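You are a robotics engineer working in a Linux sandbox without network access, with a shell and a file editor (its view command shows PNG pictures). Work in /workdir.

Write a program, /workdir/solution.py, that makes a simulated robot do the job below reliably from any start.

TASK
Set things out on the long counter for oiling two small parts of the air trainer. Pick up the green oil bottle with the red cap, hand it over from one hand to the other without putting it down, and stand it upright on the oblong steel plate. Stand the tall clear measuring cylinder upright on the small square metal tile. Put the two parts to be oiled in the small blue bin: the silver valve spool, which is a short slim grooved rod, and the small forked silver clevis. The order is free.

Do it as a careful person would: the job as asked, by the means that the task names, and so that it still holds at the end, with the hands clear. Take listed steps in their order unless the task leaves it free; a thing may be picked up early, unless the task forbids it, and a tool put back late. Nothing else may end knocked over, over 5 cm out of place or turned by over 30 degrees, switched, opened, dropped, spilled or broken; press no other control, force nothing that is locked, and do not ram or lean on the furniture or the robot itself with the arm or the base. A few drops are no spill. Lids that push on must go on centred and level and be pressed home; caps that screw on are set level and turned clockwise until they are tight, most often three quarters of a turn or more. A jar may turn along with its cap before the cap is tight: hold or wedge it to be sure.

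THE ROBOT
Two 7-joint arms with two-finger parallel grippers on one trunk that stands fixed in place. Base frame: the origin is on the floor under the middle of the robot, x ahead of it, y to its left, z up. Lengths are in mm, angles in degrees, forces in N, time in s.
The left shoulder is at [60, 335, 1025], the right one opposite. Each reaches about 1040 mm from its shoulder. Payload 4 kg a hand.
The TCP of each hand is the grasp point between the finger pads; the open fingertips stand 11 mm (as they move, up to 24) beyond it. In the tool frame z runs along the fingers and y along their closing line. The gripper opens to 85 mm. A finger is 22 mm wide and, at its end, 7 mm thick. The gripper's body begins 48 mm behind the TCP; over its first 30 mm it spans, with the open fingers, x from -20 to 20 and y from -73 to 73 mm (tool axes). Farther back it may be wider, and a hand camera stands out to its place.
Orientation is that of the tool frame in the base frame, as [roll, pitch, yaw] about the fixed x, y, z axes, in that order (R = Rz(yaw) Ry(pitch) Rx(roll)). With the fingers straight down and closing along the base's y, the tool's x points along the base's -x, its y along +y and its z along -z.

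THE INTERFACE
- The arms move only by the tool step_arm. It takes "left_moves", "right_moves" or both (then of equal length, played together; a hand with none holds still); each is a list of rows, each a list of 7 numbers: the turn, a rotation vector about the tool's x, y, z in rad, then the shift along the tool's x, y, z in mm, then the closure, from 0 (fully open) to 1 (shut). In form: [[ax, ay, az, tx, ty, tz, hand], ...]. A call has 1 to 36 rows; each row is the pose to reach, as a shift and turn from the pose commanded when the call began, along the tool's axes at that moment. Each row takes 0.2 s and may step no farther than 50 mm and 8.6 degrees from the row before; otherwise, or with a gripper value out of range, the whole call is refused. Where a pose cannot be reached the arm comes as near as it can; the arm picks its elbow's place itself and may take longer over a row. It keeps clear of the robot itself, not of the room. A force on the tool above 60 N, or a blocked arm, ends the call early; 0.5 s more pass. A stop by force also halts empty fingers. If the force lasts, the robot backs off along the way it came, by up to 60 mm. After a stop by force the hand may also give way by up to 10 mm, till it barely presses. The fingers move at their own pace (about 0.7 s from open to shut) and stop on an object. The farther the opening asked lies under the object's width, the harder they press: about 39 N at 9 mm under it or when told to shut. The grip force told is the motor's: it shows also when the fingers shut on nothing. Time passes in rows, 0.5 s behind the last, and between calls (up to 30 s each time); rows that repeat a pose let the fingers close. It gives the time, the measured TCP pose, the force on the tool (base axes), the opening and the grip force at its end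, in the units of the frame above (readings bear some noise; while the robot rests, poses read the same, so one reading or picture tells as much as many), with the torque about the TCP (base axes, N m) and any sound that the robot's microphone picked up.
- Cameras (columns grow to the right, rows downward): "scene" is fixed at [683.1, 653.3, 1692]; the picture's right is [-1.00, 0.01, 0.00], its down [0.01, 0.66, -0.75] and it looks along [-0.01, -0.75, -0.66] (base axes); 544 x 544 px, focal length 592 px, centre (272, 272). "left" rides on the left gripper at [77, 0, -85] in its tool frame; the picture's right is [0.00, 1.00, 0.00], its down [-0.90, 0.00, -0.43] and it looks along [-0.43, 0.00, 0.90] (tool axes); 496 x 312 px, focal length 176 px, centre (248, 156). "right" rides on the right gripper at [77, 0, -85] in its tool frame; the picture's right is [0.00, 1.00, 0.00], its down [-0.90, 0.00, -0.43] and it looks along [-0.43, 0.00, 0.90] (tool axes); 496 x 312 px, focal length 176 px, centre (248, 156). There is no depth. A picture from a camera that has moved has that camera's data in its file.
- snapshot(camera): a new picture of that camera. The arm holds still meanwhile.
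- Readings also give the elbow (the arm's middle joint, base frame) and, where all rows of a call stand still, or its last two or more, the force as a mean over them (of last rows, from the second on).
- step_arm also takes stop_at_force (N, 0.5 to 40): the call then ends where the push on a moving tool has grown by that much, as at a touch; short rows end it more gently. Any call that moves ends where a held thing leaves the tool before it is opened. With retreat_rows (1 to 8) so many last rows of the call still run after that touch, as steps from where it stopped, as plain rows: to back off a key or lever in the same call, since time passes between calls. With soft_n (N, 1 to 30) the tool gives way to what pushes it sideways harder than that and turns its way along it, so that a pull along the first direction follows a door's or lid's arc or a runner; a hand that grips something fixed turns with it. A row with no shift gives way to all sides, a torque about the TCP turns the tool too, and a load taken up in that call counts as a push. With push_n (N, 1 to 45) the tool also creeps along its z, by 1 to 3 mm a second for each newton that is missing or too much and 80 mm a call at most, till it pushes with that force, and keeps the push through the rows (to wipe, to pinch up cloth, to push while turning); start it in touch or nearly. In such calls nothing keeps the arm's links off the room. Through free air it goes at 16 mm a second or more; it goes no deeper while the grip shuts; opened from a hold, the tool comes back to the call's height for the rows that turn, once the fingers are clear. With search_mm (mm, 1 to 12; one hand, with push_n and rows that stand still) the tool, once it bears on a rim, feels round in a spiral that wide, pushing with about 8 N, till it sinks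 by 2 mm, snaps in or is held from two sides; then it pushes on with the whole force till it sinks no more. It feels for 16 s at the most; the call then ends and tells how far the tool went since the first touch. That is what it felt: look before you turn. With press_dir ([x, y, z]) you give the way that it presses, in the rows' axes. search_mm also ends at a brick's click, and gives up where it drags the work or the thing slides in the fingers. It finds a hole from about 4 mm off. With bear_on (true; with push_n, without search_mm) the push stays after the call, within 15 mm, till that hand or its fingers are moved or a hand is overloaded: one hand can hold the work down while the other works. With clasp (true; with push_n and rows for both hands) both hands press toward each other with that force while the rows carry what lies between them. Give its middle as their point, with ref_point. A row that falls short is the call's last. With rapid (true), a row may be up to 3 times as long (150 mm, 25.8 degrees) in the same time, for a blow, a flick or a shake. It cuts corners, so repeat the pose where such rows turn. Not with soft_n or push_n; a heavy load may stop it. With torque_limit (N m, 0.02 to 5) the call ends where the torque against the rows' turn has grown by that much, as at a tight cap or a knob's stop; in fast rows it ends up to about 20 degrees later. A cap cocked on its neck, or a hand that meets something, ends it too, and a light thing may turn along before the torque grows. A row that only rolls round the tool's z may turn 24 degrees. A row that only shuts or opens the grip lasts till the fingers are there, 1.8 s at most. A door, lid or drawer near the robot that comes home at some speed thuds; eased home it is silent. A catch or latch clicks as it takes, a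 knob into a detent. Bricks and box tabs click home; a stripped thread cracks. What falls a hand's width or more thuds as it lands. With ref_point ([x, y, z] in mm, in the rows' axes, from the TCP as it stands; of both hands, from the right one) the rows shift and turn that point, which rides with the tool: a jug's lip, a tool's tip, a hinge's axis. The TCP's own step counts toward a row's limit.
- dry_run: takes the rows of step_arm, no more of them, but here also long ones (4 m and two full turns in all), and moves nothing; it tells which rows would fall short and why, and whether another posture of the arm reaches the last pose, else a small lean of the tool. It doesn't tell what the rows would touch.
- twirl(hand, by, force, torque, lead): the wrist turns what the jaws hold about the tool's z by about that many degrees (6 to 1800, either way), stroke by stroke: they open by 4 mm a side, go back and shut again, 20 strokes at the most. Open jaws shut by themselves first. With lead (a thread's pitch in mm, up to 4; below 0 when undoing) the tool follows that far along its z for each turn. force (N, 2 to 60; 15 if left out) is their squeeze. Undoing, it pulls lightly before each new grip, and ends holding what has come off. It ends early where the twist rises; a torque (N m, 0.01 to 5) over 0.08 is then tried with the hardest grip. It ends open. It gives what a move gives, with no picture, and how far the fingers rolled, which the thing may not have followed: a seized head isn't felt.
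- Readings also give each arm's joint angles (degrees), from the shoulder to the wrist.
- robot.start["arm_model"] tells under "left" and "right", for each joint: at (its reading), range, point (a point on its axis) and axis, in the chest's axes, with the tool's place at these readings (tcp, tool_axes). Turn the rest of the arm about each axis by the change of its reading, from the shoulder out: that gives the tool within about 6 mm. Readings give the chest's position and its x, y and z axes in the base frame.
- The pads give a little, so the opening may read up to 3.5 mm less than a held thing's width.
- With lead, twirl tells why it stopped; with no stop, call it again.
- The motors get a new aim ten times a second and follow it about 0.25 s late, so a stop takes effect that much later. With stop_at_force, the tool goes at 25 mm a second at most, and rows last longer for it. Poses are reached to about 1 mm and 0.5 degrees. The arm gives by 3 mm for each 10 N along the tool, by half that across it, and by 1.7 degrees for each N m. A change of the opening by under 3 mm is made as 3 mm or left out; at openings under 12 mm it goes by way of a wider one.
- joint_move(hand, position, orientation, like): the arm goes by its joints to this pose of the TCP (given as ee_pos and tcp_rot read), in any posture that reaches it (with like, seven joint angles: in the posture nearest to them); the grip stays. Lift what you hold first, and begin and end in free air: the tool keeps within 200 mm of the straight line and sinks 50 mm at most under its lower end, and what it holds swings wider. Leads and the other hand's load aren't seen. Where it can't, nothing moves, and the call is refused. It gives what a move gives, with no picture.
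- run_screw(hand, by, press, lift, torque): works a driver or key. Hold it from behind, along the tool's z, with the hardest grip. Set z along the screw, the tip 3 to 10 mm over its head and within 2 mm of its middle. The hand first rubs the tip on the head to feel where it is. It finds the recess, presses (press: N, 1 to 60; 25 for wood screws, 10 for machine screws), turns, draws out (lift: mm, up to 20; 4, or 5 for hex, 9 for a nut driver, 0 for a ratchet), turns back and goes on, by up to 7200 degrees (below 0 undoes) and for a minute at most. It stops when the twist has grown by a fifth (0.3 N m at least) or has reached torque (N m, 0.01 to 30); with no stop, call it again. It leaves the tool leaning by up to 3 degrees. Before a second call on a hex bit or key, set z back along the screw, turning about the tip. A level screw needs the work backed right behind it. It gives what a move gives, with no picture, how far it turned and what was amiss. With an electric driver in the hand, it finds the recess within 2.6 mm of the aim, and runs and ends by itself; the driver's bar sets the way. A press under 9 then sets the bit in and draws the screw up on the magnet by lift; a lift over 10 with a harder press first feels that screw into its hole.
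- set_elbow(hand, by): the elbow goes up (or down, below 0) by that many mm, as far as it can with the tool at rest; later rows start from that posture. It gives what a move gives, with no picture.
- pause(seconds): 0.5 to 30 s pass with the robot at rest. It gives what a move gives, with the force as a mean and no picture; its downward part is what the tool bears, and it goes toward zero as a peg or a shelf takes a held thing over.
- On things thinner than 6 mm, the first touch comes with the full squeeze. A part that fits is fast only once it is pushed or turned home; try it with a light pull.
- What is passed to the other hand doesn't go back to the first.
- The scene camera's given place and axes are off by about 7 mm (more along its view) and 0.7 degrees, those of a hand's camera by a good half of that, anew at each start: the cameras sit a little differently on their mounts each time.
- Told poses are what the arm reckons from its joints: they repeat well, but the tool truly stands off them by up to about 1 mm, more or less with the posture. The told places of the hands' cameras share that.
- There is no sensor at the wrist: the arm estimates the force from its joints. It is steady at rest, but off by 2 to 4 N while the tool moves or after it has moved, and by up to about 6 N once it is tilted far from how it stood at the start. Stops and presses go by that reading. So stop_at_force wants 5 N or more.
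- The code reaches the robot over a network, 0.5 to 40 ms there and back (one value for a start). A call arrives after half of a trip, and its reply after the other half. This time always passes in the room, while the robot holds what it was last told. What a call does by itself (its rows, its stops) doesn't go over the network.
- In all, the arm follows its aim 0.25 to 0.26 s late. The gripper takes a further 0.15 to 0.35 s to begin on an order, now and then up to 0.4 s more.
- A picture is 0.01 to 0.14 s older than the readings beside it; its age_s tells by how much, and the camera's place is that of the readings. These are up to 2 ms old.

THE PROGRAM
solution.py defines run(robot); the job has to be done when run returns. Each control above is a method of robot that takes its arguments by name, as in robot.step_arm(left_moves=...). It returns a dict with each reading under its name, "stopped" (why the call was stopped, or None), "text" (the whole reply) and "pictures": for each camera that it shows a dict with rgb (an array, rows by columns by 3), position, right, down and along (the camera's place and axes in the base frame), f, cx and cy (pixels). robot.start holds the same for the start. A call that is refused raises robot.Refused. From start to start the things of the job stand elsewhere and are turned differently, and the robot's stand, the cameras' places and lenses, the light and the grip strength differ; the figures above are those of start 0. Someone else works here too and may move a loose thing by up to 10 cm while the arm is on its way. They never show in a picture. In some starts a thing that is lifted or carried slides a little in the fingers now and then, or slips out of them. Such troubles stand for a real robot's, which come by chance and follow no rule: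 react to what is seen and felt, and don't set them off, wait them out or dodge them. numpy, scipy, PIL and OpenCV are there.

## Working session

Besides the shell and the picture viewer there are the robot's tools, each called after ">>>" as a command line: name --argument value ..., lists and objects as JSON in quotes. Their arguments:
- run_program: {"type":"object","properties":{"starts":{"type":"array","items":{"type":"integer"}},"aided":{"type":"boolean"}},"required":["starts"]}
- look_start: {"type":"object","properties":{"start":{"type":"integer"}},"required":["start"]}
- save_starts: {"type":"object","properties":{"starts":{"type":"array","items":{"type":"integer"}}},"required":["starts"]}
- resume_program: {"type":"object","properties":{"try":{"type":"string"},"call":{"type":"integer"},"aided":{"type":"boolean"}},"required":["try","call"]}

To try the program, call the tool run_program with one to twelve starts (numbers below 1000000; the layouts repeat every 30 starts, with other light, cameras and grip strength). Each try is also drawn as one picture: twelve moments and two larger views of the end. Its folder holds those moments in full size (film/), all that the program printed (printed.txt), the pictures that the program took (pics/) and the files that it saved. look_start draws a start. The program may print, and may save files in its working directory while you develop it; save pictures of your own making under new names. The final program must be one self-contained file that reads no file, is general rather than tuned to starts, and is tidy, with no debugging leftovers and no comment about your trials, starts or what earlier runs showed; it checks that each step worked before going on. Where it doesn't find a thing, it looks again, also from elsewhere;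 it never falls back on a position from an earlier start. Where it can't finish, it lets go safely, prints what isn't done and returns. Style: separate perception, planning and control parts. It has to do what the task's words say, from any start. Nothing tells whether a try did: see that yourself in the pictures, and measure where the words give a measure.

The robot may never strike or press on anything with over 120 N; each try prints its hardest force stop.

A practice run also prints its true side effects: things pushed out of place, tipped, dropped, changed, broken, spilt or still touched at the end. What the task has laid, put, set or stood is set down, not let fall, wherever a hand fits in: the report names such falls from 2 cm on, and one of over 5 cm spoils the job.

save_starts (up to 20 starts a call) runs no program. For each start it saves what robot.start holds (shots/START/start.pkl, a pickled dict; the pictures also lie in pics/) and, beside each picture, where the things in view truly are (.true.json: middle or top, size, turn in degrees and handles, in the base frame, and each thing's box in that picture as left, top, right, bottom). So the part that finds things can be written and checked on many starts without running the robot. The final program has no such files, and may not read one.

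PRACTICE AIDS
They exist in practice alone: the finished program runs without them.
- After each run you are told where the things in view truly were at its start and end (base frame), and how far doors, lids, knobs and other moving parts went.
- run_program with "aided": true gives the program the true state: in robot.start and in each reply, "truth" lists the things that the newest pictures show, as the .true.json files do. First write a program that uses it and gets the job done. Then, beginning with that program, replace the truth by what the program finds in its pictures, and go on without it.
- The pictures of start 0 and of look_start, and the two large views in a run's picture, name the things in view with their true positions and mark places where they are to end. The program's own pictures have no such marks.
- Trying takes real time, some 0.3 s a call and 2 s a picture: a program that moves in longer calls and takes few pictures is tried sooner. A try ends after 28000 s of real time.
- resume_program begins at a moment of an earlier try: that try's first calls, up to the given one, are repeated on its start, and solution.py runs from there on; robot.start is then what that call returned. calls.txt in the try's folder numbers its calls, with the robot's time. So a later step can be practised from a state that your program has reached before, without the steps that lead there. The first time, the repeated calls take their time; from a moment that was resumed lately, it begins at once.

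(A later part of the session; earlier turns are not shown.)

```bash
cd /workdir/dev; cat parts/30_control.py parts/90_truth.py
```

```text
# --------------------------------------------------------------------------
# Control: the arms
# --------------------------------------------------------------------------

SQUEEZE = 11.0
SLACK_GRIP = 5.0
TOUCH_FORCE = 6.0
BUMP_FORCE = 12.0
MOST_ROWS = 36
REFUSED = "was refused a move"


class Setback(Exception):
    """A step didn't work out; the job gets the hands free, looks again and plans anew."""


class Body:
    """The two arms: their readings, their loads and their elementary moves."""

    def __init__(self, robot):
        self.robot = robot
        self.reading = robot.start
        chest = np.array(robot.start["chest position"])
        self.arms = {hand: Arm(robot.start["arm_model"][hand], chest) for hand in HANDS}
        self.closure = dict.fromkeys(HANDS, 0.0)
        self.held = dict.fromkeys(HANDS)

    def joints(self, hand):
        return np.array(self.reading[f"{hand}_joint angles"])

    def opening(self, hand):
        return min(self.reading[f"{hand}_opening"], FULL_OPENING)

    def tool(self, hand):
        axes = Rotation.from_euler("xyz", self.reading[f"{hand}_tcp_rot"], degrees=True).as_matrix()
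        return np.array(self.reading[f"{hand}_ee_pos"]), axes

    def pose(self, hand):
        return pose_of(*self.tool(hand))

    def load(self, hand):
        return self.held[hand].thing_at(*self.tool(hand))

    def balls(self, hand, loaded=True):
        load = self.held[hand] if loaded else None
        return np.vstack(self.arms[hand].balls(self.joints(hand), self.opening(hand), load))

    def feels(self, hand, grip):
        """Whether the fingers stand as they do round that grip's thing. A small part won't stay in a slack grip."""
        slack = grip.name in PARTS and self.reading[f"{hand}_grasp_force"] < SLACK_GRIP
        return -6 < self.opening(hand) - grip.width < 5 and not slack

    def call(self, control, **arguments):
        """Runs a control and gives the reason why it stopped early, if it did."""
        try:
            self.reading = control(**arguments)
        except self.robot.Refused as refusal:
            return f"{REFUSED}: {refusal}"
        return self.reading["stopped"]

    def glide_through(self, hand, poses, feel=None):
        """Moves the tool through poses, one a row; with feel, only until it meets that force."""
        for first in range(0, len(poses), MOST_ROWS):
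            some, (position, axes) = poses[first:first + MOST_ROWS], self.tool(hand)
            turns = Rotation.from_matrix(axes.T @ tool_axes(some[:, 3], some[:, 4])).as_rotvec()
            rows = np.column_stack([turns, (some[:, :3] - position) @ axes, np.full(len(some), self.closure[hand])])
            options = {"stop_at_force": feel} if feel else {}
            stopped = self.call(self.robot.step_arm, **{f"{hand}_moves": rows.tolist()}, **options)
            if stopped:
                return stopped
        return None

    def glide(self, hand, pose, step=12.0, feel=None):
        start = self.pose(hand)
        return self.glide_through(hand, between(start, start + pose_change(start, pose), step), feel)

    def swing(self, hand, leg):
        angles = Rotation.from_matrix(leg.axes).as_euler("xyz", degrees=True)
        return self.call(self.robot.joint_move, hand=hand, position=leg.position.tolist(),
                         orientation=angles.tolist(), like=leg.joints.tolist())

    def set_opening(self, hand, opening):
        closure = float(np.clip(1 - opening / FULL_OPENING, 0, 1))
        if closure != self.closure[hand]:
            self.closure[hand] = closure
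            self.call(self.robot.step_arm, **{f"{hand}_moves": [[0, 0, 0, 0, 0, 0, closure]] * 3})


# --------------------------------------------------------------------------
# Control: the job
# --------------------------------------------------------------------------

LOOKOUTS = (
    {"left": ((430, 150, 1250, 0, 65), (670, 130, 1220, -8, 55), (560, 10, 1210, -65, 62)),
     "right": ((430, -430, 1250, 0, 65), (620, -470, 1230, -10, 50), (580, -230, 1210, 65, 62))},
    {"left": ((470, 260, 1150, -20, 75), (770, 200, 1150, -5, 55), (700, -40, 1150, -30, 55)),
     "right": ((450, -150, 1150, 25, 75), (760, -300, 1150, 0, 55), (560, -600, 1150, -25, 70))},
)
MOST_ROUNDS = 30
MOST_STAGES = 45
MOST_LEGS = 15
TRIES = 3
DEEPEST_SINK = 60.0


class Job:
    """Does the four transfers, looking before, during and after each step."""

    def __init__(self, robot):
        self.body = Body(robot)
        self.world = World()
        self.giver = None
        self.keeper = None
        self.failures = []
        self.ways_out = {}
        self.second_thoughts = 2

    @property
    def planner(self):
        return Planner(self.body.arms, self.world.things, self.giver, self.keeper, self.failures)

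    def space(self, hand, blind=False):
        return Space(self.body.arms[hand], self.world.things, self.body.balls(OTHER[hand]), blind)

    # Looking

    def snap(self, camera):
        picture = self.body.robot.snapshot(camera=camera)["pictures"][camera]
        return self.world.view(camera, picture, np.vstack([self.body.balls(hand, loaded=False) for hand in HANDS]))

    def look(self):
        """Brings the things and the loads up to date, and tells whether anything has changed."""
        body, views = self.body, [self.snap(camera) for camera in CAMERAS]
        changed, loads = False, {}
        for hand, grip in body.held.items():
            if grip:
                load, (position, axes) = body.load(hand), body.tool(hand)
                loads[grip.name] = seen = self.world.in_hand(load, hand, axes, views) if grip.name in PROFILES else load
                if seen is not load:
                    body.held[hand], changed = grip.holding(seen.centre, position, axes), True
        return self.world.update(views, loads) or changed

    def survey(self):
        """Looks from several places for the things that aren't known, and from others if that isn't enough."""
        views = []
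        for lookouts in LOOKOUTS:
            missing = [name for name in SIZES if name not in self.world.things]
            if not missing:
                return
            for hand in HANDS if self.world.things else ():
                with suppress(Setback):
                    self.park(hand)
            for hand in HANDS:
                self.body.set_opening(hand, FULL_OPENING)
                for pose in (*lookouts[hand], PARKED[hand]):
                    with suppress(Setback):
                        self.travel(hand, np.array(pose, float), blind=True)
                        views.append(self.snap(hand))
            views.append(self.snap("scene"))
            doubted = BYSTANDERS if lookouts is LOOKOUTS[-1] else ()
            self.world.find([name for name in SIZES if name in (*missing, *doubted)], views)

    # Moving

    def check(self, hand, stopped=None):
        """Raises a setback if a hand has lost its load or a move was cut short."""
        for holder, grip in self.body.held.items():
            if grip and not self.body.feels(holder, grip):
                self.body.held[holder] = None
                opening = FULL_OPENING if grip.name in PROFILES else grip.width + BIN_PLAY
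                self.ways_out.setdefault(holder, (opening, raised(self.body.pose(holder), 130)))
                raise Setback(f"the {holder} hand has no hold of the {grip.name}")
        if stopped:
            raise Setback(f"the {hand} hand {stopped}")

    def travel(self, hand, pose, blind=False, watch=None):
        """Takes an empty hand to a pose through free air; calls watch at the halts on the way."""
        body, barred, legs = self.body, [], []
        for _ in range(MOST_LEGS):
            legs = legs or self.space(hand, blind).legs(body.joints(hand), pose, body.opening(hand), barred, watch)
            if not legs:
                break
            leg = legs.pop(0)
            stopped = body.swing(hand, leg)
            if stopped and stopped.startswith(REFUSED):
                barred, legs = [*barred, leg.bound_for], []
                continue
            self.check(hand, stopped)
            if not legs:
                return
            if watch and watch():
                legs = []
        raise Setback(f"the {hand} hand has no free way")

    def park(self, hand):
        if length(pose_change(self.body.pose(hand), PARKED[hand])) > 10:
            self.travel(hand, PARKED[hand])

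    def withdraw(self, hand):
        """Opens a hand and takes it out by the way that was noted for it."""
        if hand in self.ways_out:
            opening, pose = self.ways_out.pop(hand)
            self.body.held[hand] = None
            self.body.set_opening(hand, opening)
            if self.body.glide(hand, pose):
                self.body.glide(hand, pose, 4.0, BUMP_FORCE)

    def way(self, hand, aim, support):
        """The choice of aim that the load can be hauled to, and the poses on the way there."""
        grip, start = self.body.held[hand], self.body.pose(hand)
        for _ in range(2 * TRIES):
            choice = (support is None or support in self.world.things) and aim(grip, start)
            if not choice:
                break
            goal = grip.hovering(choice.pose)
            on_the_way_down = np.array([*goal[:2], np.clip(start[2], choice.pose[2], goal[2]), *goal[3:]])
            if length(pose_change(start, on_the_way_down)) < 4:
                return choice, ()
            poses = self.space(hand).haul(self.body.joints(hand), start, goal, grip, support)
            if poses is not None:
                return choice, poses
            self.failures.append((hand, choice.pose))
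        raise Setback(f"the {hand} hand has no free way for the {grip.name}")

    def carry(self, hand, aim, support=None, fussy=True):
        """Takes a load in stages to just over the pose that aim chooses, and gives that choice."""
        body, poses = self.body, None
        for _ in range(MOST_STAGES):
            if self.look() or poses is None:
                if fussy and body.held[hand].precarious:
                    raise Setback(f"the load has slid too far in the {hand} hand")
                choice, poses = self.way(hand, aim, support)
            if not len(poses):
                if support and not self.world.confirm(support):
                    raise Setback(f"the {support} isn't seen from close by")
                return choice
            stage, poses = np.split(poses, [self.space(hand).stage(poses, choice.grip)])
            self.check(hand, body.glide_through(hand, stage))
            if length((body.pose(hand) - stage[-1])[:3]) > 10:
                self.fail(choice, "falls short")
        raise Setback(f"the {hand} hand doesn't get there")

    def fail(self, choice, how):
        self.failures.append((choice.hand, choice.pose))
        raise Setback(f"the {choice.hand} hand {how} with the {choice.grip.name}")

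    # Skills

    def grasp(self, choice, locate):
        """Comes up to a thing, correcting by what locate gives after each look, and shuts the fingers on it."""
        body, hand, grip = self.body, choice.hand, choice.grip
        planned, door = locate(), backed_off(choice.pose, APPROACH)

        def aim():
            thing = locate()
            turn = 0 if thing.standing else wrap(thing.yaw - planned.yaw, 180)
            if length(thing.centre - planned.centre) > 9 or abs(turn) > 12:
                raise Setback(f"the {grip.name} isn't where it was")
            return grip.poses(thing.centre, choice.pose[3] + turn, choice.pose[4])

        def watch():
            changed = self.look()
            aim()
            return changed

        body.set_opening(hand, grip.opening)
        try:
            self.travel(hand, door, watch=watch)
        except Setback:
            self.failures.append((hand, choice.pose))
            raise
        for distance in (35, 0):
            self.look()
            pose = backed_off(aim(), distance)
            if grip.name in self.world.things and not self.world.confirm(grip.name):
                raise Setback(f"the {grip.name} isn't seen from close by")
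            self.ways_out[hand] = grip.opening, door
            body.glide(hand, pose, 8.0, BUMP_FORCE)
            self.check(hand)
            if length((body.pose(hand) - pose)[:3]) > 4:
                self.fail(choice, "can't get at its place")
        body.set_opening(hand, grip.width + 5)
        body.set_opening(hand, grip.width - SQUEEZE)
        if not body.feels(hand, grip):
            if body.opening(hand) < grip.width - SQUEEZE + 3:
                self.world.forget(grip.name)
            self.fail(choice, "has missed its grip")
        body.held[hand] = grip.holding(locate().centre, *body.tool(hand))

    def pick_up(self, choice):
        hand, name = choice.hand, choice.grip.name
        self.park(OTHER[hand])
        self.grasp(choice, lambda: self.world.things[name])
        draw = self.planner.draw(hand, self.world.things[name])
        del self.world.things[name], self.ways_out[hand]
        pose = self.body.pose(hand) + draw
        if length(draw) > 0:
            self.check(hand, self.body.glide(hand, pose, 4.0))
        self.check(hand, self.body.glide(hand, raised(pose, choice.grip.lift), 7.0))

    def hand_over(self, take):
        """The giver offers the bottle over the counter, and lets go once the other hand holds it."""
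        body, giver, receiver = self.body, take.hand, OTHER[take.hand]
        self.giver = giver
        meeting = self.planner.meeting(take, body.pose(giver))
        if not meeting:
            self.fail(take, "finds no place to meet the other")
        self.carry(giver, lambda grip, _: meeting.adapted_to(grip))
        choice = self.planner.take_over(receiver, body.held[giver], body.load(giver), body.balls(giver, loaded=False))
        if not choice:
            self.fail(meeting, "leaves the other no room")
        self.grasp(choice, lambda: body.load(giver))
        del self.ways_out[receiver]
        self.ways_out[giver] = FULL_OPENING, backed_off(body.pose(giver), APPROACH)
        self.withdraw(giver)
        self.check(receiver)
        self.look()
        if body.load(receiver).foot < COUNTER + 3:
            raise Setback("the bottle has sunk onto the counter")
        self.keeper = receiver

    def set_down(self, choice):
        """Sinks a load until it rests, lets go and backs off."""
        body, hand, pose = self.body, choice.hand, choice.pose.copy()
        surface = pose[2] - choice.grip.hang(pose[4])
        for _ in range(TRIES):
            before = body.pose(hand)[2]
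            if before < pose[2] + 12 or not body.glide(hand, raised(pose, 11), 4.0, TOUCH_FORCE):
                body.glide(hand, raised(pose, -DEEPEST_SINK), 1.0, TOUCH_FORCE)
            self.check(hand)
            height = body.pose(hand)[2]
            if height > pose[2] + 4:
                self.look()
                pose[2] = surface + body.held[hand].hang(pose[4])
            borne_again = height > before - 1.5
            if height < pose[2] + (LEAST_SLIDE + 3 if borne_again else 4):
                return self.release(hand, surface, choice.grip.opening, backed_off(body.pose(hand), APPROACH))
        return self.fail(choice, "meets something on the way down")

    def release(self, hand, surface, opening, way_out):
        load = self.body.load(hand)
        self.ways_out[hand] = opening, way_out
        self.withdraw(hand)
        self.world.things[load.name] = come_to_rest(load, surface)
        self.look()
        self.world.confirm(load.name)

    def stand_on_goal(self, hand):
        goal = GOALS[self.body.held[hand].name]
        self.set_down(self.carry(hand, lambda grip, start: self.planner.onto_goal(hand, grip, start[3]), goal))

    def lay_in_bin(self, hand):
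        body, box = self.body, self.world.things.get("bin")

        def aim(grip, start):
            if length(self.world.things["bin"].centre - box.centre) > 5:
                body.held[hand] = grip.holding(body.load(hand).centre - 4 * UP, *body.tool(hand))
                raise Setback(f"the bin has moved, so the {grip.name} may hang lower than reckoned")
            return self.planner.into_bin(hand, grip, start[3])

        choice = self.carry(hand, aim, "bin")
        body.glide(hand, raised(choice.pose, -1), 3.0, TOUCH_FORCE)
        self.check(hand)
        floor = self.world.things["bin"].seat
        if body.pose(hand)[2] > max(choice.pose[2] + 4, floor + choice.grip.hang(choice.pose[4]) + 17):
            body.glide(hand, choice.grip.hovering(choice.pose), 8.0)
            self.fail(choice, "meets something in the bin")
        self.release(hand, floor, choice.grip.width + BIN_PLAY, raised(choice.pose, OVER_BIN))

    def put_aside(self, hand, place=None):
        """Leaves a load on bare counter: at a place, or as near as can be."""
        def aim(grip, start):
            planner = self.planner
            return planner.stand(hand, grip, place, start[3]) if place else planner.put_aside(hand, grip, start)

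        self.set_down(self.carry(hand, aim, fussy=False))

    def insist(self, hand, action, *arguments):
        """Does something with a load, and again after a setback while the hand still holds it."""
        for tries_left in reversed(range(TRIES)):
            try:
                return action(*arguments)
            except Setback as setback:
                if not (tries_left and self.body.held[hand]):
                    raise
                print(f"Trying again: {setback}.")
                self.withdraw(OTHER[hand])

    def transfer(self, choice):
        hand, name = choice.hand, choice.grip.name
        self.pick_up(choice)
        if choice.aside:
            return self.put_aside(hand, choice.aside if choice.aside.standing else None)
        if choice.leave.hand != hand:
            self.insist(hand, self.hand_over, choice)
            self.park(hand)
            hand = OTHER[hand]
        return self.insist(hand, self.lay_in_bin if name in PARTS else self.stand_on_goal, hand)

    # The whole

    def undone(self):
        things = self.world.things
        return [name for name in GOALS if not in_place(name, things) or (name == "bottle" and not self.keeper)]

    def get_free(self):
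        """Leaves any load in a safe place and takes both hands out from among the things."""
        for hand in list(self.ways_out):
            self.withdraw(hand)
        for hand in HANDS:
            if self.body.held[hand]:
                try:
                    self.park(OTHER[hand])
                    self.insist(hand, self.put_aside, hand)
                except Setback:
                    self.let_down(hand)

    def let_down(self, hand):
        """Sinks a load straight down until it meets something, and lets go there."""
        body = self.body
        if body.held[hand]:
            pose = body.pose(hand)
            pose[2] = COUNTER + body.held[hand].hang(pose[4]) - 10
            body.glide(hand, pose, 2.0, TOUCH_FORCE)
            self.ways_out[hand] = body.held[hand].opening, backed_off(body.pose(hand), APPROACH)
        self.withdraw(hand)

    def round(self):
        """Does the next open step, or checks the result; tells whether there is nothing left to do."""
        if any(name not in self.world.things for name in (*GOALS, *GOALS.values())):
            self.survey()
        names = [name for name in self.undone() if {name, GOALS[name]} <= set(self.world.things)]
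        choice = names and self.planner.next_take(names)
        if choice:
            self.transfer(choice)
            return False
        undone = self.undone()
        for hand in HANDS:
            self.park(hand)
        self.look()
        for name in GOALS:
            self.world.confirm(name)
        if undone and self.second_thoughts:
            self.second_thoughts -= 1
            for name in undone:
                self.world.things.pop(name, None)
            return False
        return self.undone() == undone

    def do(self):
        for _ in range(MOST_ROUNDS):
            try:
                if self.round():
                    break
            except Setback as setback:
                print(f"Planning anew: {setback}.")
                self.get_free()
                self.look()


def run(robot):
    job = Job(robot)
    try:
        job.do()
    except Exception as error:
        print(f"Giving up: {error!r}.")
        for hand in HANDS:
            job.let_down(hand)
    for name in job.undone():
        print(f"Not done: the {name} isn't known to be set out on or in the {GOALS[name]}.")


# ---- development only: logs the calls and compares what the program believes with the truth
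import pickle, sys, time, traceback, copy
np.set_printoptions(precision=1, suppress=True, linewidth=200)
NAMES={'air tool oil can':'bottle','steel slide plate':'plate','measuring cylinder':'cylinder','polished metal tile':'tile','valve spool':'spool','rod clevis':'clevis','parts bin':'bin','power supply box':'supply','valve body':'valve'}
TRUTH={}
RESUME={}
LOG=[]
LOOKS=[]
class Proxy:
    def __init__(s,r): s.r=r; s.start={**RESUME.get('start',{}),**r.start}; s.Refused=r.Refused; s.note(r.start); LOG.append(('start',{},s.start,dict(TRUTH)))
    def note(s,rep):
        for t in rep.get('truth',[]):
            if t['name'] in NAMES and 'centre' in t: TRUTH[NAMES[t['name']]]={**t,'call':len(LOG)}
            if t['name']=='bin blue' and TRUTH.get('bin',{}).get('call')!=len(LOG): TRUTH['bin']={'centre':[t['top'][0],t['top'][1],t['top'][2]+22],'yaw':t['yaw'],'tilt':0,'call':len(LOG)}
    def __getattr__(s,n):
        def f(**k):
            try: rep=getattr(s.r,n)(**k)
            except s.Refused as e:
                print('  after',len(LOG)-1,n,'REFUSED',str(e)[:90],np.array(k.get('position',0)),np.array(k.get('like',0))); raise
            s.note(rep)
            LOG.append((n,k,{a:b for a,b in rep.items() if a not in('truth',)},dict(TRUTH)))
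            if rep['stopped'] and 'as much as' not in rep['stopped']: print('  call',len(LOG)-1,n,rep['stopped'][:90])
            return rep
        return f
def plain(t): return (t.name,np.array(t.centre),np.array(t.axis))
_look=Job.look; _transfer=Job.transfer; _find=World.find; SAID={}
def compare(job,things):
    for n,t in things.items():
        T=TRUTH.get(n)
        if T and len(LOG)-T['call']<=3:
            d=t.centre-np.array(T['centre'])
            if n not in BYSTANDERS and length(d)>6 and length(d-SAID.get(n,0))>3: print('  call',len(LOG)-1,'WRONG',n,d,'tilt',T['tilt']); SAID[n]=d
def look(s):
    before={n:plain(t) for n,t in s.world.things.items()}; hb={h:(g.name,g.width,g.centre,g.axis,g.up) for h,g in s.body.held.items() if g}; old=dict(s.body.held)
    r=_look(s)
    LOOKS.append(dict(call=len(LOG),before=before,held=hb,after={n:plain(t) for n,t in s.world.things.items()},held_after={h:(g.name,g.width,g.centre,g.axis,g.up) for h,g in s.body.held.items() if g},fits={},mounts=s.world.mounts))
    for n,t in s.world.things.items():
        if n in before and length(t.centre-before[n][1])>9: print('  call',len(LOG)-1,'moved',n,t.centre-before[n][1])
    for h,g in s.body.held.items():
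        if g and length(g.centre-old[h].centre)>5: print('  call',len(LOG)-1,'slid',g.name,'to %.0f'%g.height)
    compare(s,{**s.world.things,**{g.name:s.body.load(h) for h,g in s.body.held.items() if g and g.name in PROFILES}})
    return r
def transfer(s,c):
    print(len(LOG)-1,c.grip.name,c.hand[0],'%.0f'%c.score,'aside' if c.aside else ''); return _transfer(s,c)
def find(s,names,views):
    _find(s,names,views)
    for n in names:
        if n not in s.things: print('  NOT FOUND',n)
        elif n in TRUTH and length(s.things[n].centre-TRUTH[n]['centre'])>7: print('  find WRONG',n,s.things[n].centre-TRUTH[n]['centre'])
Job.look=look; Job.transfer=transfer; World.find=find
_do=Job.do
def do(s):
    if RESUME:
        s.laid=set(RESUME['laid']); s.keeper=RESUME['keeper']; s.world.mounts={k:np.array(v) for k,v in RESUME['mounts'].items()}
        s.world.things={n:Thing(n,np.array(c),np.array(a)) for n,(c,a) in RESUME['things'].items()}; s.body.closure={h:1-s.body.opening(h)/85 for h in HANDS}
        exec(RESUME['code'],{**globals(),'s':s})
    try: _do(s)
    except Exception: traceback.print_exc(file=sys.stdout); raise
Job.do=do
_run=run
def run(robot):
    t=time.process_time()
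    try: _run(Proxy(robot))
    finally: pickle.dump(LOG,open('log.pkl','wb')); pickle.dump(LOOKS,open('looks.pkl','wb')); print('calls',len(LOG),'looks',len(LOOKS),'cpu %.0f'%(time.process_time()-t))
```

```bash
cd /workdir/dev; sed -n 1,440p parts/20_planning.py
```

```text
# --------------------------------------------------------------------------
# Planning: the arms
# --------------------------------------------------------------------------

PAD_HALF_WIDTH = 11.0
ARM_WEIGHTS = (18.2, 20.4, 11.1)  # the arm's weight as shared out to its elbow, wrist and TCP
WRIST_BALLS = np.array(
    [(0, y, -68, 20) for y in (-12, 12)]
    + [(0, y, -90, 22) for y in (-20, 20)]
    + [(-40, y, z, 15) for y in (-8, 8) for z in (-95, -110)]
    + [(84, 0, -99, 21), (55, 0, -115, 10)]
    + [(62, y, -154, 24) for y in (-30, 0, 30)]
    + [(0, 0, z, 41) for z in (-135, -170, -205, -240)]
    + [(0, 0, -275, 54), (0, 0, -310, 64)], float)


def fingertip(opening):
    """How far the fingertips stand beyond the TCP; they swing out as they shut."""
    return np.sqrt(57.0 ** 2 - (opening / 2 - 5) ** 2) - 32


def pad_balls(opening):
    tip = fingertip(opening)
    return np.array([(x, side * (opening / 2 + 3.5), tip - back, 3.5) for side in (-1, 1)
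                     for x in (-7.5, 0, 7.5) for back in (3.5, 13, 24, 34)])


def hand_balls(opening):
    """Balls (x, y, z, radius) round the hand behind its pads, in the tool frame."""
    half, out = opening / 2, fingertip(opening) - fingertip(FULL_OPENING)
    links = [(10, half + 7, out - 35), (5, half + 22, out - 41), (5, 0.8 * half + 31, out - 63),
             (5, 0.5 * half + 43, 1.5 * out - 84), (10, half / 2 + 12, out / 2 - 53)]
    fingers = [(sx * x, sy * y, z, 10) for x, y, z in links for sx in (-1, 1) for sy in (-1, 1)]
    return np.vstack([fingers, WRIST_BALLS])


def carried(balls, position, axes):
    """Balls of the tool frame at one or more poses of the tool."""
    centres = position[..., None, :] + balls[:, :3] @ np.swapaxes(axes, -1, -2)
    return np.concatenate([centres, np.broadcast_to(balls[:, 3:], centres.shape[:-1] + (1,))], -1)


class Arm:
    """Kinematics of one arm, with its elbow kept up."""

    def __init__(self, model, chest):
        self.at = np.array(model["at"])
        self.limits = np.array(model["range"])
        self.points = np.array(model["point"]) + chest
        self.axes = unit(np.array(model["axis"]))
        self.tcp = np.array(model["tcp"]) + chest
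        self.tool = np.array(model["tool_axes"]).T
        tcp, self.stretched_tool, points, axes = self.forward(np.zeros(7))
        self.signs = np.sign(axes[:, 1] + axes[:, 2])
        self.shoulder = np.array([*points[0, :2], points[1, 2]])
        self.upper, self.fore, self.hand = np.diff([*points[[1, 3, 5], 2], tcp[2]])

    def forward(self, joints):
        """The tool's position and axes, and each joint's point and axis."""
        turn, shift = np.eye(3), np.zeros(joints.shape[:-1] + (3,))
        points, axes = [], []
        for i, (point, axis) in enumerate(zip(self.points, self.axes)):
            points.append(turn @ point + shift)
            axes.append(np.broadcast_to(turn @ axis, shift.shape))
            turn = turn @ turn_about(axis, joints[..., i] - self.at[i])
            shift = points[-1] - turn @ point
        return turn @ self.tcp + shift, turn @ self.tool, np.stack(points, -2), np.stack(axes, -2)

    def inverse(self, pose, flip=False):
        """Joint angles for poses (NaN out of reach). The wrist rather bends up for a low pitch, unless flipped."""
        axes = tool_axes(pose[..., 3], pose[..., 4])
        wrist = pose[..., :3] - self.hand * axes[..., 2] - self.shoulder
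        cosine = (length(wrist) ** 2 - self.upper ** 2 - self.fore ** 2) / (2 * self.upper * self.fore)
        elbow = np.arccos(np.where(abs(cosine) < 1, cosine, np.nan))
        lean = np.arctan2(length(wrist[..., :2]), wrist[..., 2]) - np.arctan2(
            self.fore * np.sin(elbow), self.upper + self.fore * np.cos(elbow))
        pan, lean, elbow = heading_of(wrist), np.degrees(lean), np.degrees(elbow)
        m = turn_about((0, 1, 0), -lean - elbow) @ turn_about(UP, -pan) @ axes @ self.stretched_tool.T
        bias = np.clip((38 - pose[..., 4]) / 10, -0.7, 0.7) * length(m[..., :2, 2])
        s = np.where((m[..., 0, 2] < bias) != flip, -1.0, 1.0)
        twist, bend, roll = np.degrees([np.arctan2(s * m[..., 1, 2], s * m[..., 0, 2]),
                                        s * np.arccos(np.clip(m[..., 2, 2], -1, 1)),
                                        np.arctan2(s * m[..., 2, 1], -s * m[..., 2, 0])])
        return np.stack([pan, lean, 0 * pan, elbow, twist, bend, roll], -1) * self.signs

    def slack(self, joints):
        """Degrees left to each joint's end, a stretched elbow counting as one."""
        slack = np.minimum(joints - self.limits[:, 0], self.limits[:, 1] - joints)
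        slack[..., 3] = np.minimum(slack[..., 3], joints[..., 3] - 12)
        return np.nan_to_num(slack, nan=-1.0)

    def follow(self, joints, poses):
        """The postures that step_arm runs through along rows of poses: it turns the joints least."""
        track = []
        joints = np.broadcast_to(joints, (len(poses), 7))
        for pose in poses.transpose(1, 0, 2):
            for _ in range(2):
                position, axes, points, hinges = self.forward(joints)
                turn = np.cross(axes, tool_axes(pose[:, 3], pose[:, 4]), axis=1).sum(-1) / 2
                error = np.hstack([(pose[:, :3] - position) / 300, turn])
                rates = np.concatenate([np.cross(hinges, position[:, None] - points) / 300, hinges], -1)
                pull = np.linalg.solve(rates.transpose(0, 2, 1) @ rates + 1e-4 * np.eye(6), error[..., None])
                joints = joints + np.clip(np.degrees(rates @ pull)[..., 0], -20, 20)
            track.append(joints)
        return np.stack(track, 1)

    def moment(self, joints, weight):
        """The moment (N m) of the arm and its load about the shoulder."""
        position, _, points, _ = self.forward(joints)
        elbow, wrist, tcp = (length((p - self.shoulder)[..., :2]) / 1000
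                             for p in (points[..., 3, :], points[..., 5, :], position))
        return ARM_WEIGHTS[0] * elbow + ARM_WEIGHTS[1] * wrist + (ARM_WEIGHTS[2] + weight) * tcp

    def balls(self, joints, opening, load=None):
        """Balls round the arm, and round the pads with their load, in the base frame."""
        position, axes, points, _ = self.forward(joints)
        links = [points[..., a, :] + share * (points[..., b, :] - points[..., a, :])
                 for a, b, count in ((0, 1, 2), (1, 3, 7), (3, 5, 6))
                 for share in np.arange(count) / count]
        links = np.stack(links, -2)
        links = np.concatenate([links, np.full(links.shape[:-1] + (1,), 62.0)], -1)
        ends = pad_balls(opening) if load is None else np.vstack([pad_balls(opening), load.balls])
        return (np.concatenate([links, carried(hand_balls(opening), position, axes)], -2),
                carried(ends, position, axes))


# --------------------------------------------------------------------------
# Planning: free space and paths
# --------------------------------------------------------------------------

TRAVEL_MARGIN = 18.0
HAUL_MARGIN = 12.0
CLOSE_MARGIN = 7.0
OVER_RIM = 2.0  # a part skims the bin's rim, so that it can't fall far into the bin
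LEAST_MARGIN = 2.5
AMPLE_MARGIN = 35.0
LEAST_SLACK = 5.0
EASY_MOMENT = 31.0
MOST_MOMENT = 34.0
PATH_TRIES = 1500
HALT_BEFORE = 120.0
CARRY_STEP = 12.0
DETOURS = (0, -40, 40, -85, 85, -145, 145, -220, 220)
SAFE_FROM_EDGE = WORK_AREA[0][0] + 120
FURNITURE = [(-10, 0, 0, 0, 0, 60, 0, 2000), (1100, -1330, 0, 500, 500, 0, 0, 2000)]  # the trunk, the counter's end
UNSEEN_THINGS = (900, 0, 0, 520, 1000, 0, 0, COUNTER + 182)

Leg = namedtuple("Leg", "position axes joints bound_for")


def prisms_of(thing):
    """Upright prisms (x, y, yaw, half length, half width, rounding, foot, top) round a thing."""
    (x, y), (a, b) = thing.centre[:2], thing.size[:2] / 2
    if thing.name == "bottle" and thing.standing:
        return [(x, y, 0, 0, 0, r, thing.foot, thing.foot + h) for r, h in ((a, 141), (25, 149), (15, 170))]
    if thing.standing:
        return [(x, y, 0, 0, 0, a, thing.foot, thing.top)]
    if thing.name == "bin":
        wall = (a - BIN_INSIDE) / 2
        return [(*(thing.centre + (a - wall) * level(yaw))[:2], yaw, wall, a, 0, thing.foot, thing.top)
                for yaw in thing.yaw + np.arange(0, 360, 90)]
    return [(x, y, thing.yaw, a, b, 0, thing.foot, thing.top)]


def prism_gap(balls, prism):
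    x, y, yaw, a, b, rounding, foot, top = prism
    c, s, _ = level(yaw)
    dx, dy = balls[..., 0] - x, balls[..., 1] - y
    u, v = abs(c * dx + s * dy) - a, abs(c * dy - s * dx) - b
    side = np.hypot(np.maximum(u, 0), np.maximum(v, 0)) + np.minimum(np.maximum(u, v), 0) - rounding
    over = np.maximum(balls[..., 2] - top, foot - balls[..., 2])
    gap = np.hypot(np.maximum(side, 0), np.maximum(over, 0)) + np.minimum(np.maximum(side, over), 0)
    return (gap - balls[..., 3]).min(-1)


def prisms_gap(balls, prisms):
    return np.min([prism_gap(balls, prism) for prism in prisms], 0)


def ball_gap(these, those):
    a, b = these[..., :3], those[..., :3]
    squares = (a ** 2).sum(-1)[..., :, None] + (b ** 2).sum(-1)[..., None, :] - 2 * a @ np.swapaxes(b, -1, -2)
    return (np.sqrt(np.maximum(squares, 0)) - these[..., :, None, 3] - those[..., None, :, 3]).min((-1, -2))


def between(start, goal, step, turn=4.0):
    """Poses at even steps of at most so many mm and degrees, up to the goal."""
    count = max(1, int(np.ceil(max(length((goal - start)[:3]) / step, length((goal - start)[3:]) / turn))))
    return np.linspace(start, goal, count + 1)[1:]


class Space:
    """What one arm has to keep clear of: the counter, the things, the furniture, the other arm."""

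    def __init__(self, arm, things, other=None, blind=False, leeway=0.0):
        self.arm = arm
        self.things = things
        self.other = other
        self.leeway = leeway
        self.prisms = {name: prisms_of(thing) for name, thing in things.items()}
        self.prisms["trainer"] = [(TRAINER_FRONT + 500, trainer_side(things) + 500, 0, 500, 500, 0, 0, 2000)]
        self.prisms["room"] = FURNITURE + [UNSEEN_THINGS] * blind

    def outward(self, place):
        return heading_of(place[..., :3] - self.arm.shoulder)

    def gaps(self, joints, opening, load=None, touch=()):
        """The gap to each obstacle in each posture. The pads and their load may meet what touch names."""
        body, ends = self.arm.balls(joints, opening, load)
        body[..., 3] -= self.leeway
        whole = np.concatenate([body, ends], -2)
        above = (body if "counter" in touch else whole)[..., 2:, :]
        gaps = [(above[..., 2] - above[..., 3]).min(-1) - COUNTER]
        gaps += [prisms_gap(body if name in touch else whole, prisms) for name, prisms in self.prisms.items()]
        if self.other is not None:
            gaps.append(ball_gap(whole, self.other))
        return np.array(gaps)

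    def ground_gap(self, places, but=()):
        """How far places lie from the nearest thing, seen from above."""
        gaps = [thing.gap_to(places) for name, thing in self.things.items() if name not in but]
        return np.min(gaps + [np.full(places.shape[:-1], 1000.0)], 0)

    def rate(self, poses, opening, load=None, touch=(), ample=AMPLE_MARGIN):
        """How roomy and easy each row of poses is, at its worst; -inf where it can't be done."""
        joints = self.arm.inverse(poses)
        slack = self.arm.slack(joints)
        moment = self.arm.moment(np.nan_to_num(joints), WEIGHTS[load.name] if load else 0.0)
        able = (slack.min((-1, -2)) > LEAST_SLACK) & (moment.max(-1) < MOST_MOMENT)
        scores = np.full(len(poses), -np.inf)
        if able.any():
            joints = joints[able]
            gap = self.gaps(joints, opening, load, touch).min((0, -1))
            strain = 0.6 * np.maximum(22 - slack[able], 0).sum(-1) + 8 * np.maximum(moment[able] - EASY_MOMENT, 0)
            strain += 5 * abs(np.sin(np.radians(joints[..., 4])) * np.sin(np.radians(joints[..., 5])))
            room = AMPLE_MARGIN * (2 * np.sqrt(np.clip(gap / ample, 0, 1)) - 1)
            scores[able] = np.where(gap > LEAST_MARGIN, room - strain.max(-1), -np.inf)
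        return scores

    def spare_room(self, joints, opening, load, margin):
        """The room to spare along tracks of postures; near a tight end less than the margin is asked."""
        gaps, track = self.gaps(joints, opening, load), self.arm.forward(joints)[0]
        asked = margin
        for end, least in ((slice(1), -np.inf), (slice(-1, None), 1.5)):
            tight = np.minimum(np.maximum(gaps[..., end], least), np.maximum(gaps[..., end].min(0), CLOSE_MARGIN))
            asked = np.minimum(asked, tight - 1.5 + 0.15 * np.maximum(length(track - track[..., end, :]) - 80, 0))
        return (gaps - asked).min((0, -1))

    def way_points(self, start, goal):
        """Poses above, beside and nearer the shoulder than both ends of a move and its middle."""
        poses = []
        for pose in pose_of(*self.arm.forward(np.array([start, (start + goal) / 2, goal]))[:2]):
            point, heading, pitch, outward = pose[:3], pose[3], pose[4], self.outward(pose)
            for rise, back in product((0, 50, 110, 180, 250), (0, 90, 220)):
                place = point + rise * UP - back * level(outward)
                poses.append([*place, heading, pitch])
                if rise > 100:
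                    poses.append([*place, outward, np.clip(pitch, 20, 55)])
            for rise, back, pan in product((30, 160), (60, 220), (-18, 18)):
                spoke = turn_about(UP, pan) @ (point - self.arm.shoulder - back * level(outward))
                poses.append([*(self.arm.shoulder + spoke + rise * UP), heading + pan, pitch])
        return np.array(poses)

    def passable(self, a, b, opening):
        """Whether the straight joint move from a to b is free."""
        return self.spare_room(np.linspace(a, b, 4 + int(abs(b - a).max() / 1.5)), opening, None, TRAVEL_MARGIN) > 0

    def halts(self, a, b):
        """Postures that cut a joint move into pieces which keep as near a straight line as joint_move wants."""
        for count in range(1, 7):
            cuts = np.linspace(a, b, count + 1)
            tracks = self.arm.forward(np.linspace(cuts[:-1], cuts[1:], 12))[0]
            stray = length(tracks - np.linspace(tracks[0], tracks[-1], 12)).max()
            if stray < 120 and (tracks[[0, -1], :, 2].min(0) - tracks[..., 2].min(0)).max() < 30:
                break
        return list(cuts[1:])

    def legs(self, start, pose, opening, barred, wary):
        """The joint moves of a path; if wary, with a halt a little before its end."""
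        path = self.path(start, pose, opening, barred)
        if not path:
            return []
        halts = [(halt, b) for a, b in zip(path, path[1:]) for halt in self.halts(a, b)]
        last = np.linspace(halts[-2][0] if len(halts) > 1 else start, path[-1], 40)
        left = length(self.arm.forward(last)[0] - pose[:3])
        if wary and left[0] > 1.5 * HALT_BEFORE:
            halts.insert(-1, (last[left > HALT_BEFORE][-1], path[-1]))
        legs = [Leg(*self.arm.forward(halt)[:2], halt, node) for halt, node in halts]
        return [*legs[:-1], Leg(pose[:3], tool_axes(*pose[3:]), path[-1], path[-1])]

    def path(self, start, pose, opening, barred):
        """For an empty hand: postures from the start on, joined by free joint moves; none without a way."""
        goal = self.arm.inverse(pose)
        if self.arm.slack(goal).min() < 1:
            return []
        vias = self.way_points(start, goal)
        nodes = np.vstack([start, goal, self.arm.inverse(vias), self.arm.inverse(vias, flip=True)])
        keep = (self.arm.slack(nodes).min(-1) > LEAST_SLACK) & (abs(nodes[:, 4]) < 140)
        keep[keep] = self.gaps(nodes[keep], opening).min(0) > TRAVEL_MARGIN
        keep[:2] = True
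        nodes = nodes[keep]
        position = self.arm.forward(nodes)[0]
        costs = 60 + length(position - position[:, None]) + 2 * abs(nodes - nodes[:, None]).max(-1)
        for joints in barred:
            costs[0, abs(nodes - joints).max(-1) < 3] = 0
        checked = set()
        for _ in range(PATH_TRIES):
            total, before = dijkstra(costs, indices=0, return_predecessors=True)
            if np.isinf(total[1]):
                break
            route = [1]
            while route[0] != 0:
                route.insert(0, before[route[0]])
            for i, j in zip(route, route[1:]):
                if (i, j) not in checked and not self.passable(nodes[i], nodes[j], opening):
                    costs[i, j] = costs[j, i] = 0
                    break
                checked.add((i, j))
            else:
                return list(nodes[route])
        return []

    def routes(self, start, goal, grip):
        """The corners of ways that rise to a height, bend once, and come down there or at the goal."""
        first, last = self.outward(start), self.outward(goal)
        goal = goal.copy()
        goal[3] = start[3] + wrap(last - first) + wrap(goal[3] - last) - wrap(start[3] - first)
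        aside = np.array([*level(heading_of(goal - start) + 90), 0, 0])
        first, last = (pose[2] - grip.hang(pose[4]) for pose in (start, goal))
        profiles = set()
        for height in COUNTER + np.array(grip.carry_heights):
            up, down = max(first, height), max(last, height)
            profiles |= {(first, up, height, height, down, last), (first, first, height, height, down, last),
                         (first, up, max(up, last), last, last, last)}
        routes = []
        for profile, share, offset in product(sorted(profiles), (0.25, 0.5, 0.75), DETOURS):
            for turned, swerve in ((share, 0), (share, -25), (share, 25), (0, 0), (1, 0)):
                via = start + (share, share, 0, turned, turned) * (goal - start) + offset * aside + (0, 0, 0, swerve, 0)
                routes.append(np.array([start, start, via, via, goal, goal]))
                routes[-1][:, 2] = profile
        routes = np.array(routes)
        routes[..., 2] += grip.hang(routes[..., 4])
        return routes

    def haul(self, joints, start, goal, grip, support):
        """Poses along a free way for a load: low and over bare counter if it can be; None without a way."""
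        routes = self.routes(start, goal, grip)
        tracks = np.concatenate([np.linspace(routes[:, i], routes[:, i + 1], count, False, axis=1)
                                 for i, count in enumerate((3, 12, 2, 12, 3))] + [routes[:, 5:]], 1)
        legs = np.diff(routes, axis=1)
        costs = (length(legs[..., :2]) + 1.5 * abs(legs[..., 2]) + 1.5 * length(legs[..., 3:])).sum(-1)
        costs += 60 * (legs[:, 1, 2] > 5)
        costs += 0.3 * np.hypot(length(legs[..., :3]), 3 * length(legs[..., 3:])).sum(-1)
        ground = self.ground_gap(tracks[..., :3], [support]) - grip.width / 2
        costs += 12 * np.clip(np.minimum(ground[:, [0, -1]].min(-1), 20) - ground.min(-1), 0, 25)
        costs += 5 * np.maximum(min(start[0], goal[0], SAFE_FROM_EDGE) - tracks[..., 0].min(-1), 0)
        space = self
        if support == "bin":
            box = self.things["bin"]
            height = tracks[..., 2] - grip.hang(tracks[..., 4]) - box.top - OVER_RIM
            costs += 130 * np.clip(height * (box.gap_to(tracks[..., :3]) < 20) - 0.3, 0, 3).max(-1)
            sunk = replace(box, centre=box.centre - (HAUL_MARGIN - OVER_RIM + 1) * UP)
            space = Space(self.arm, {**self.things, "bin": sunk}, self.other)
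        for batch in np.array_split(np.argsort(costs), 40):
            postures = self.arm.follow(joints, tracks[batch])
            room = space.spare_room(postures, grip.width, grip, HAUL_MARGIN)
            missed = length(self.arm.forward(postures)[0] - tracks[batch, :, :3]).max(-1)
            able = (room > 0) & (missed < 12) & (self.arm.slack(postures)[:, 3:].min((-1, -2)) > 1)
            able &= self.arm.moment(postures, WEIGHTS[grip.name])[:, 3:].max(-1) < MOST_MOMENT + 0.5
            if able.any():
                route = routes[batch[np.where(able, costs[batch] - 3 * np.minimum(room, 12), np.inf).argmin()]]
                legs = [between(a, b, CARRY_STEP) for a, b in zip(route, route[1:]) if length(b - a) > 0.1]
                return np.vstack([legs[0], *(np.vstack([a[-1], b]) for a, b in zip(legs, legs[1:]))])
        return None

    def stage(self, poses, grip):
        """How many poses to go before the next look: few where the load might sweep a thing along."""
        if grip.name in PARTS:
            skimming = prisms_gap(grip.ends_at(poses[:16]), sum(self.prisms.values(), [])) < OVER_RIM + 3
            return max(np.append(skimming, True).argmax(), 1)
        near = self.ground_gap(poses[:8, :3]) < grip.width / 2 + 3
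        moving = length((poses[:8] - poses[0])[:, :2]) > 1
        return min(8, 3 + np.append(near & moving, True).argmax()) if (near & moving).any() else 8


# --------------------------------------------------------------------------
# Planning: grips and the order of the work
# --------------------------------------------------------------------------

APPROACH = 85.0
OVER_BIN = 75.0
BIN_PLAY = 6.0
MEETINGS_TRIED = 10
PART_GRIPS = (  # the fingers' play, shifts, gaps and leeway: roomy grips first, then those for tight places
    (24, (0,), (2,), 0),
    (8, (0, -5, 5), (2,), 0),
    (6, (0, -4, 4, -8, 8, -11, 11), (2, 6), 8),
)
HIGH_GRIPS = {"bottle": 88.0, "cylinder": 95.0}
LOW_GRIP = 35.0
GRIP_SPACING = HIGH_GRIPS["bottle"] - LOW_GRIP
HIGHEST_HOLD = {"bottle": 130.0, "cylinder": 152.0}
LIFTING_REACH = 910.0
LONGEST_DRAW = 95.0
DROP_COSTS = {0: 0, 6: 9, 11: 17, 16: 32, 24: 70}
PLATE_LEEWAY = 20.0
PARKED = {"left": np.array([360.0, 380, 1230, -15, 55]), "right": np.array([350.0, -500, 1230, 10, 55])}


@dataclass
class Grip:
    """How a hand holds a thing: the thing's middle, long axis and upward direction in the tool frame."""

    name: str
    width: float
    centre: np.ndarray
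    axis: np.ndarray
    up: np.ndarray
    merit: float = 0.0
    play: float = 35.0

    @property
    def opening(self):
        """The opening with which the fingers come and go."""
        return min(FULL_OPENING, self.width + self.play)

    @property
    def lift(self):
        return 14.0 if self.name in PARTS else 28.0

    @property
    def carry_heights(self):
        """Heights over the counter for the load's underside; a part at least just clears the bin's rim."""
        return (SIZES["bin"][2] + OVER_RIM, 89.0, 130.0, 200.0) if self.name in PARTS else (50.0, 75.0, 115.0, 200.0)

    @property
    def upright_pitch(self):
        return np.degrees(np.arctan2(-self.up[2], self.up[0]))

    @property
```

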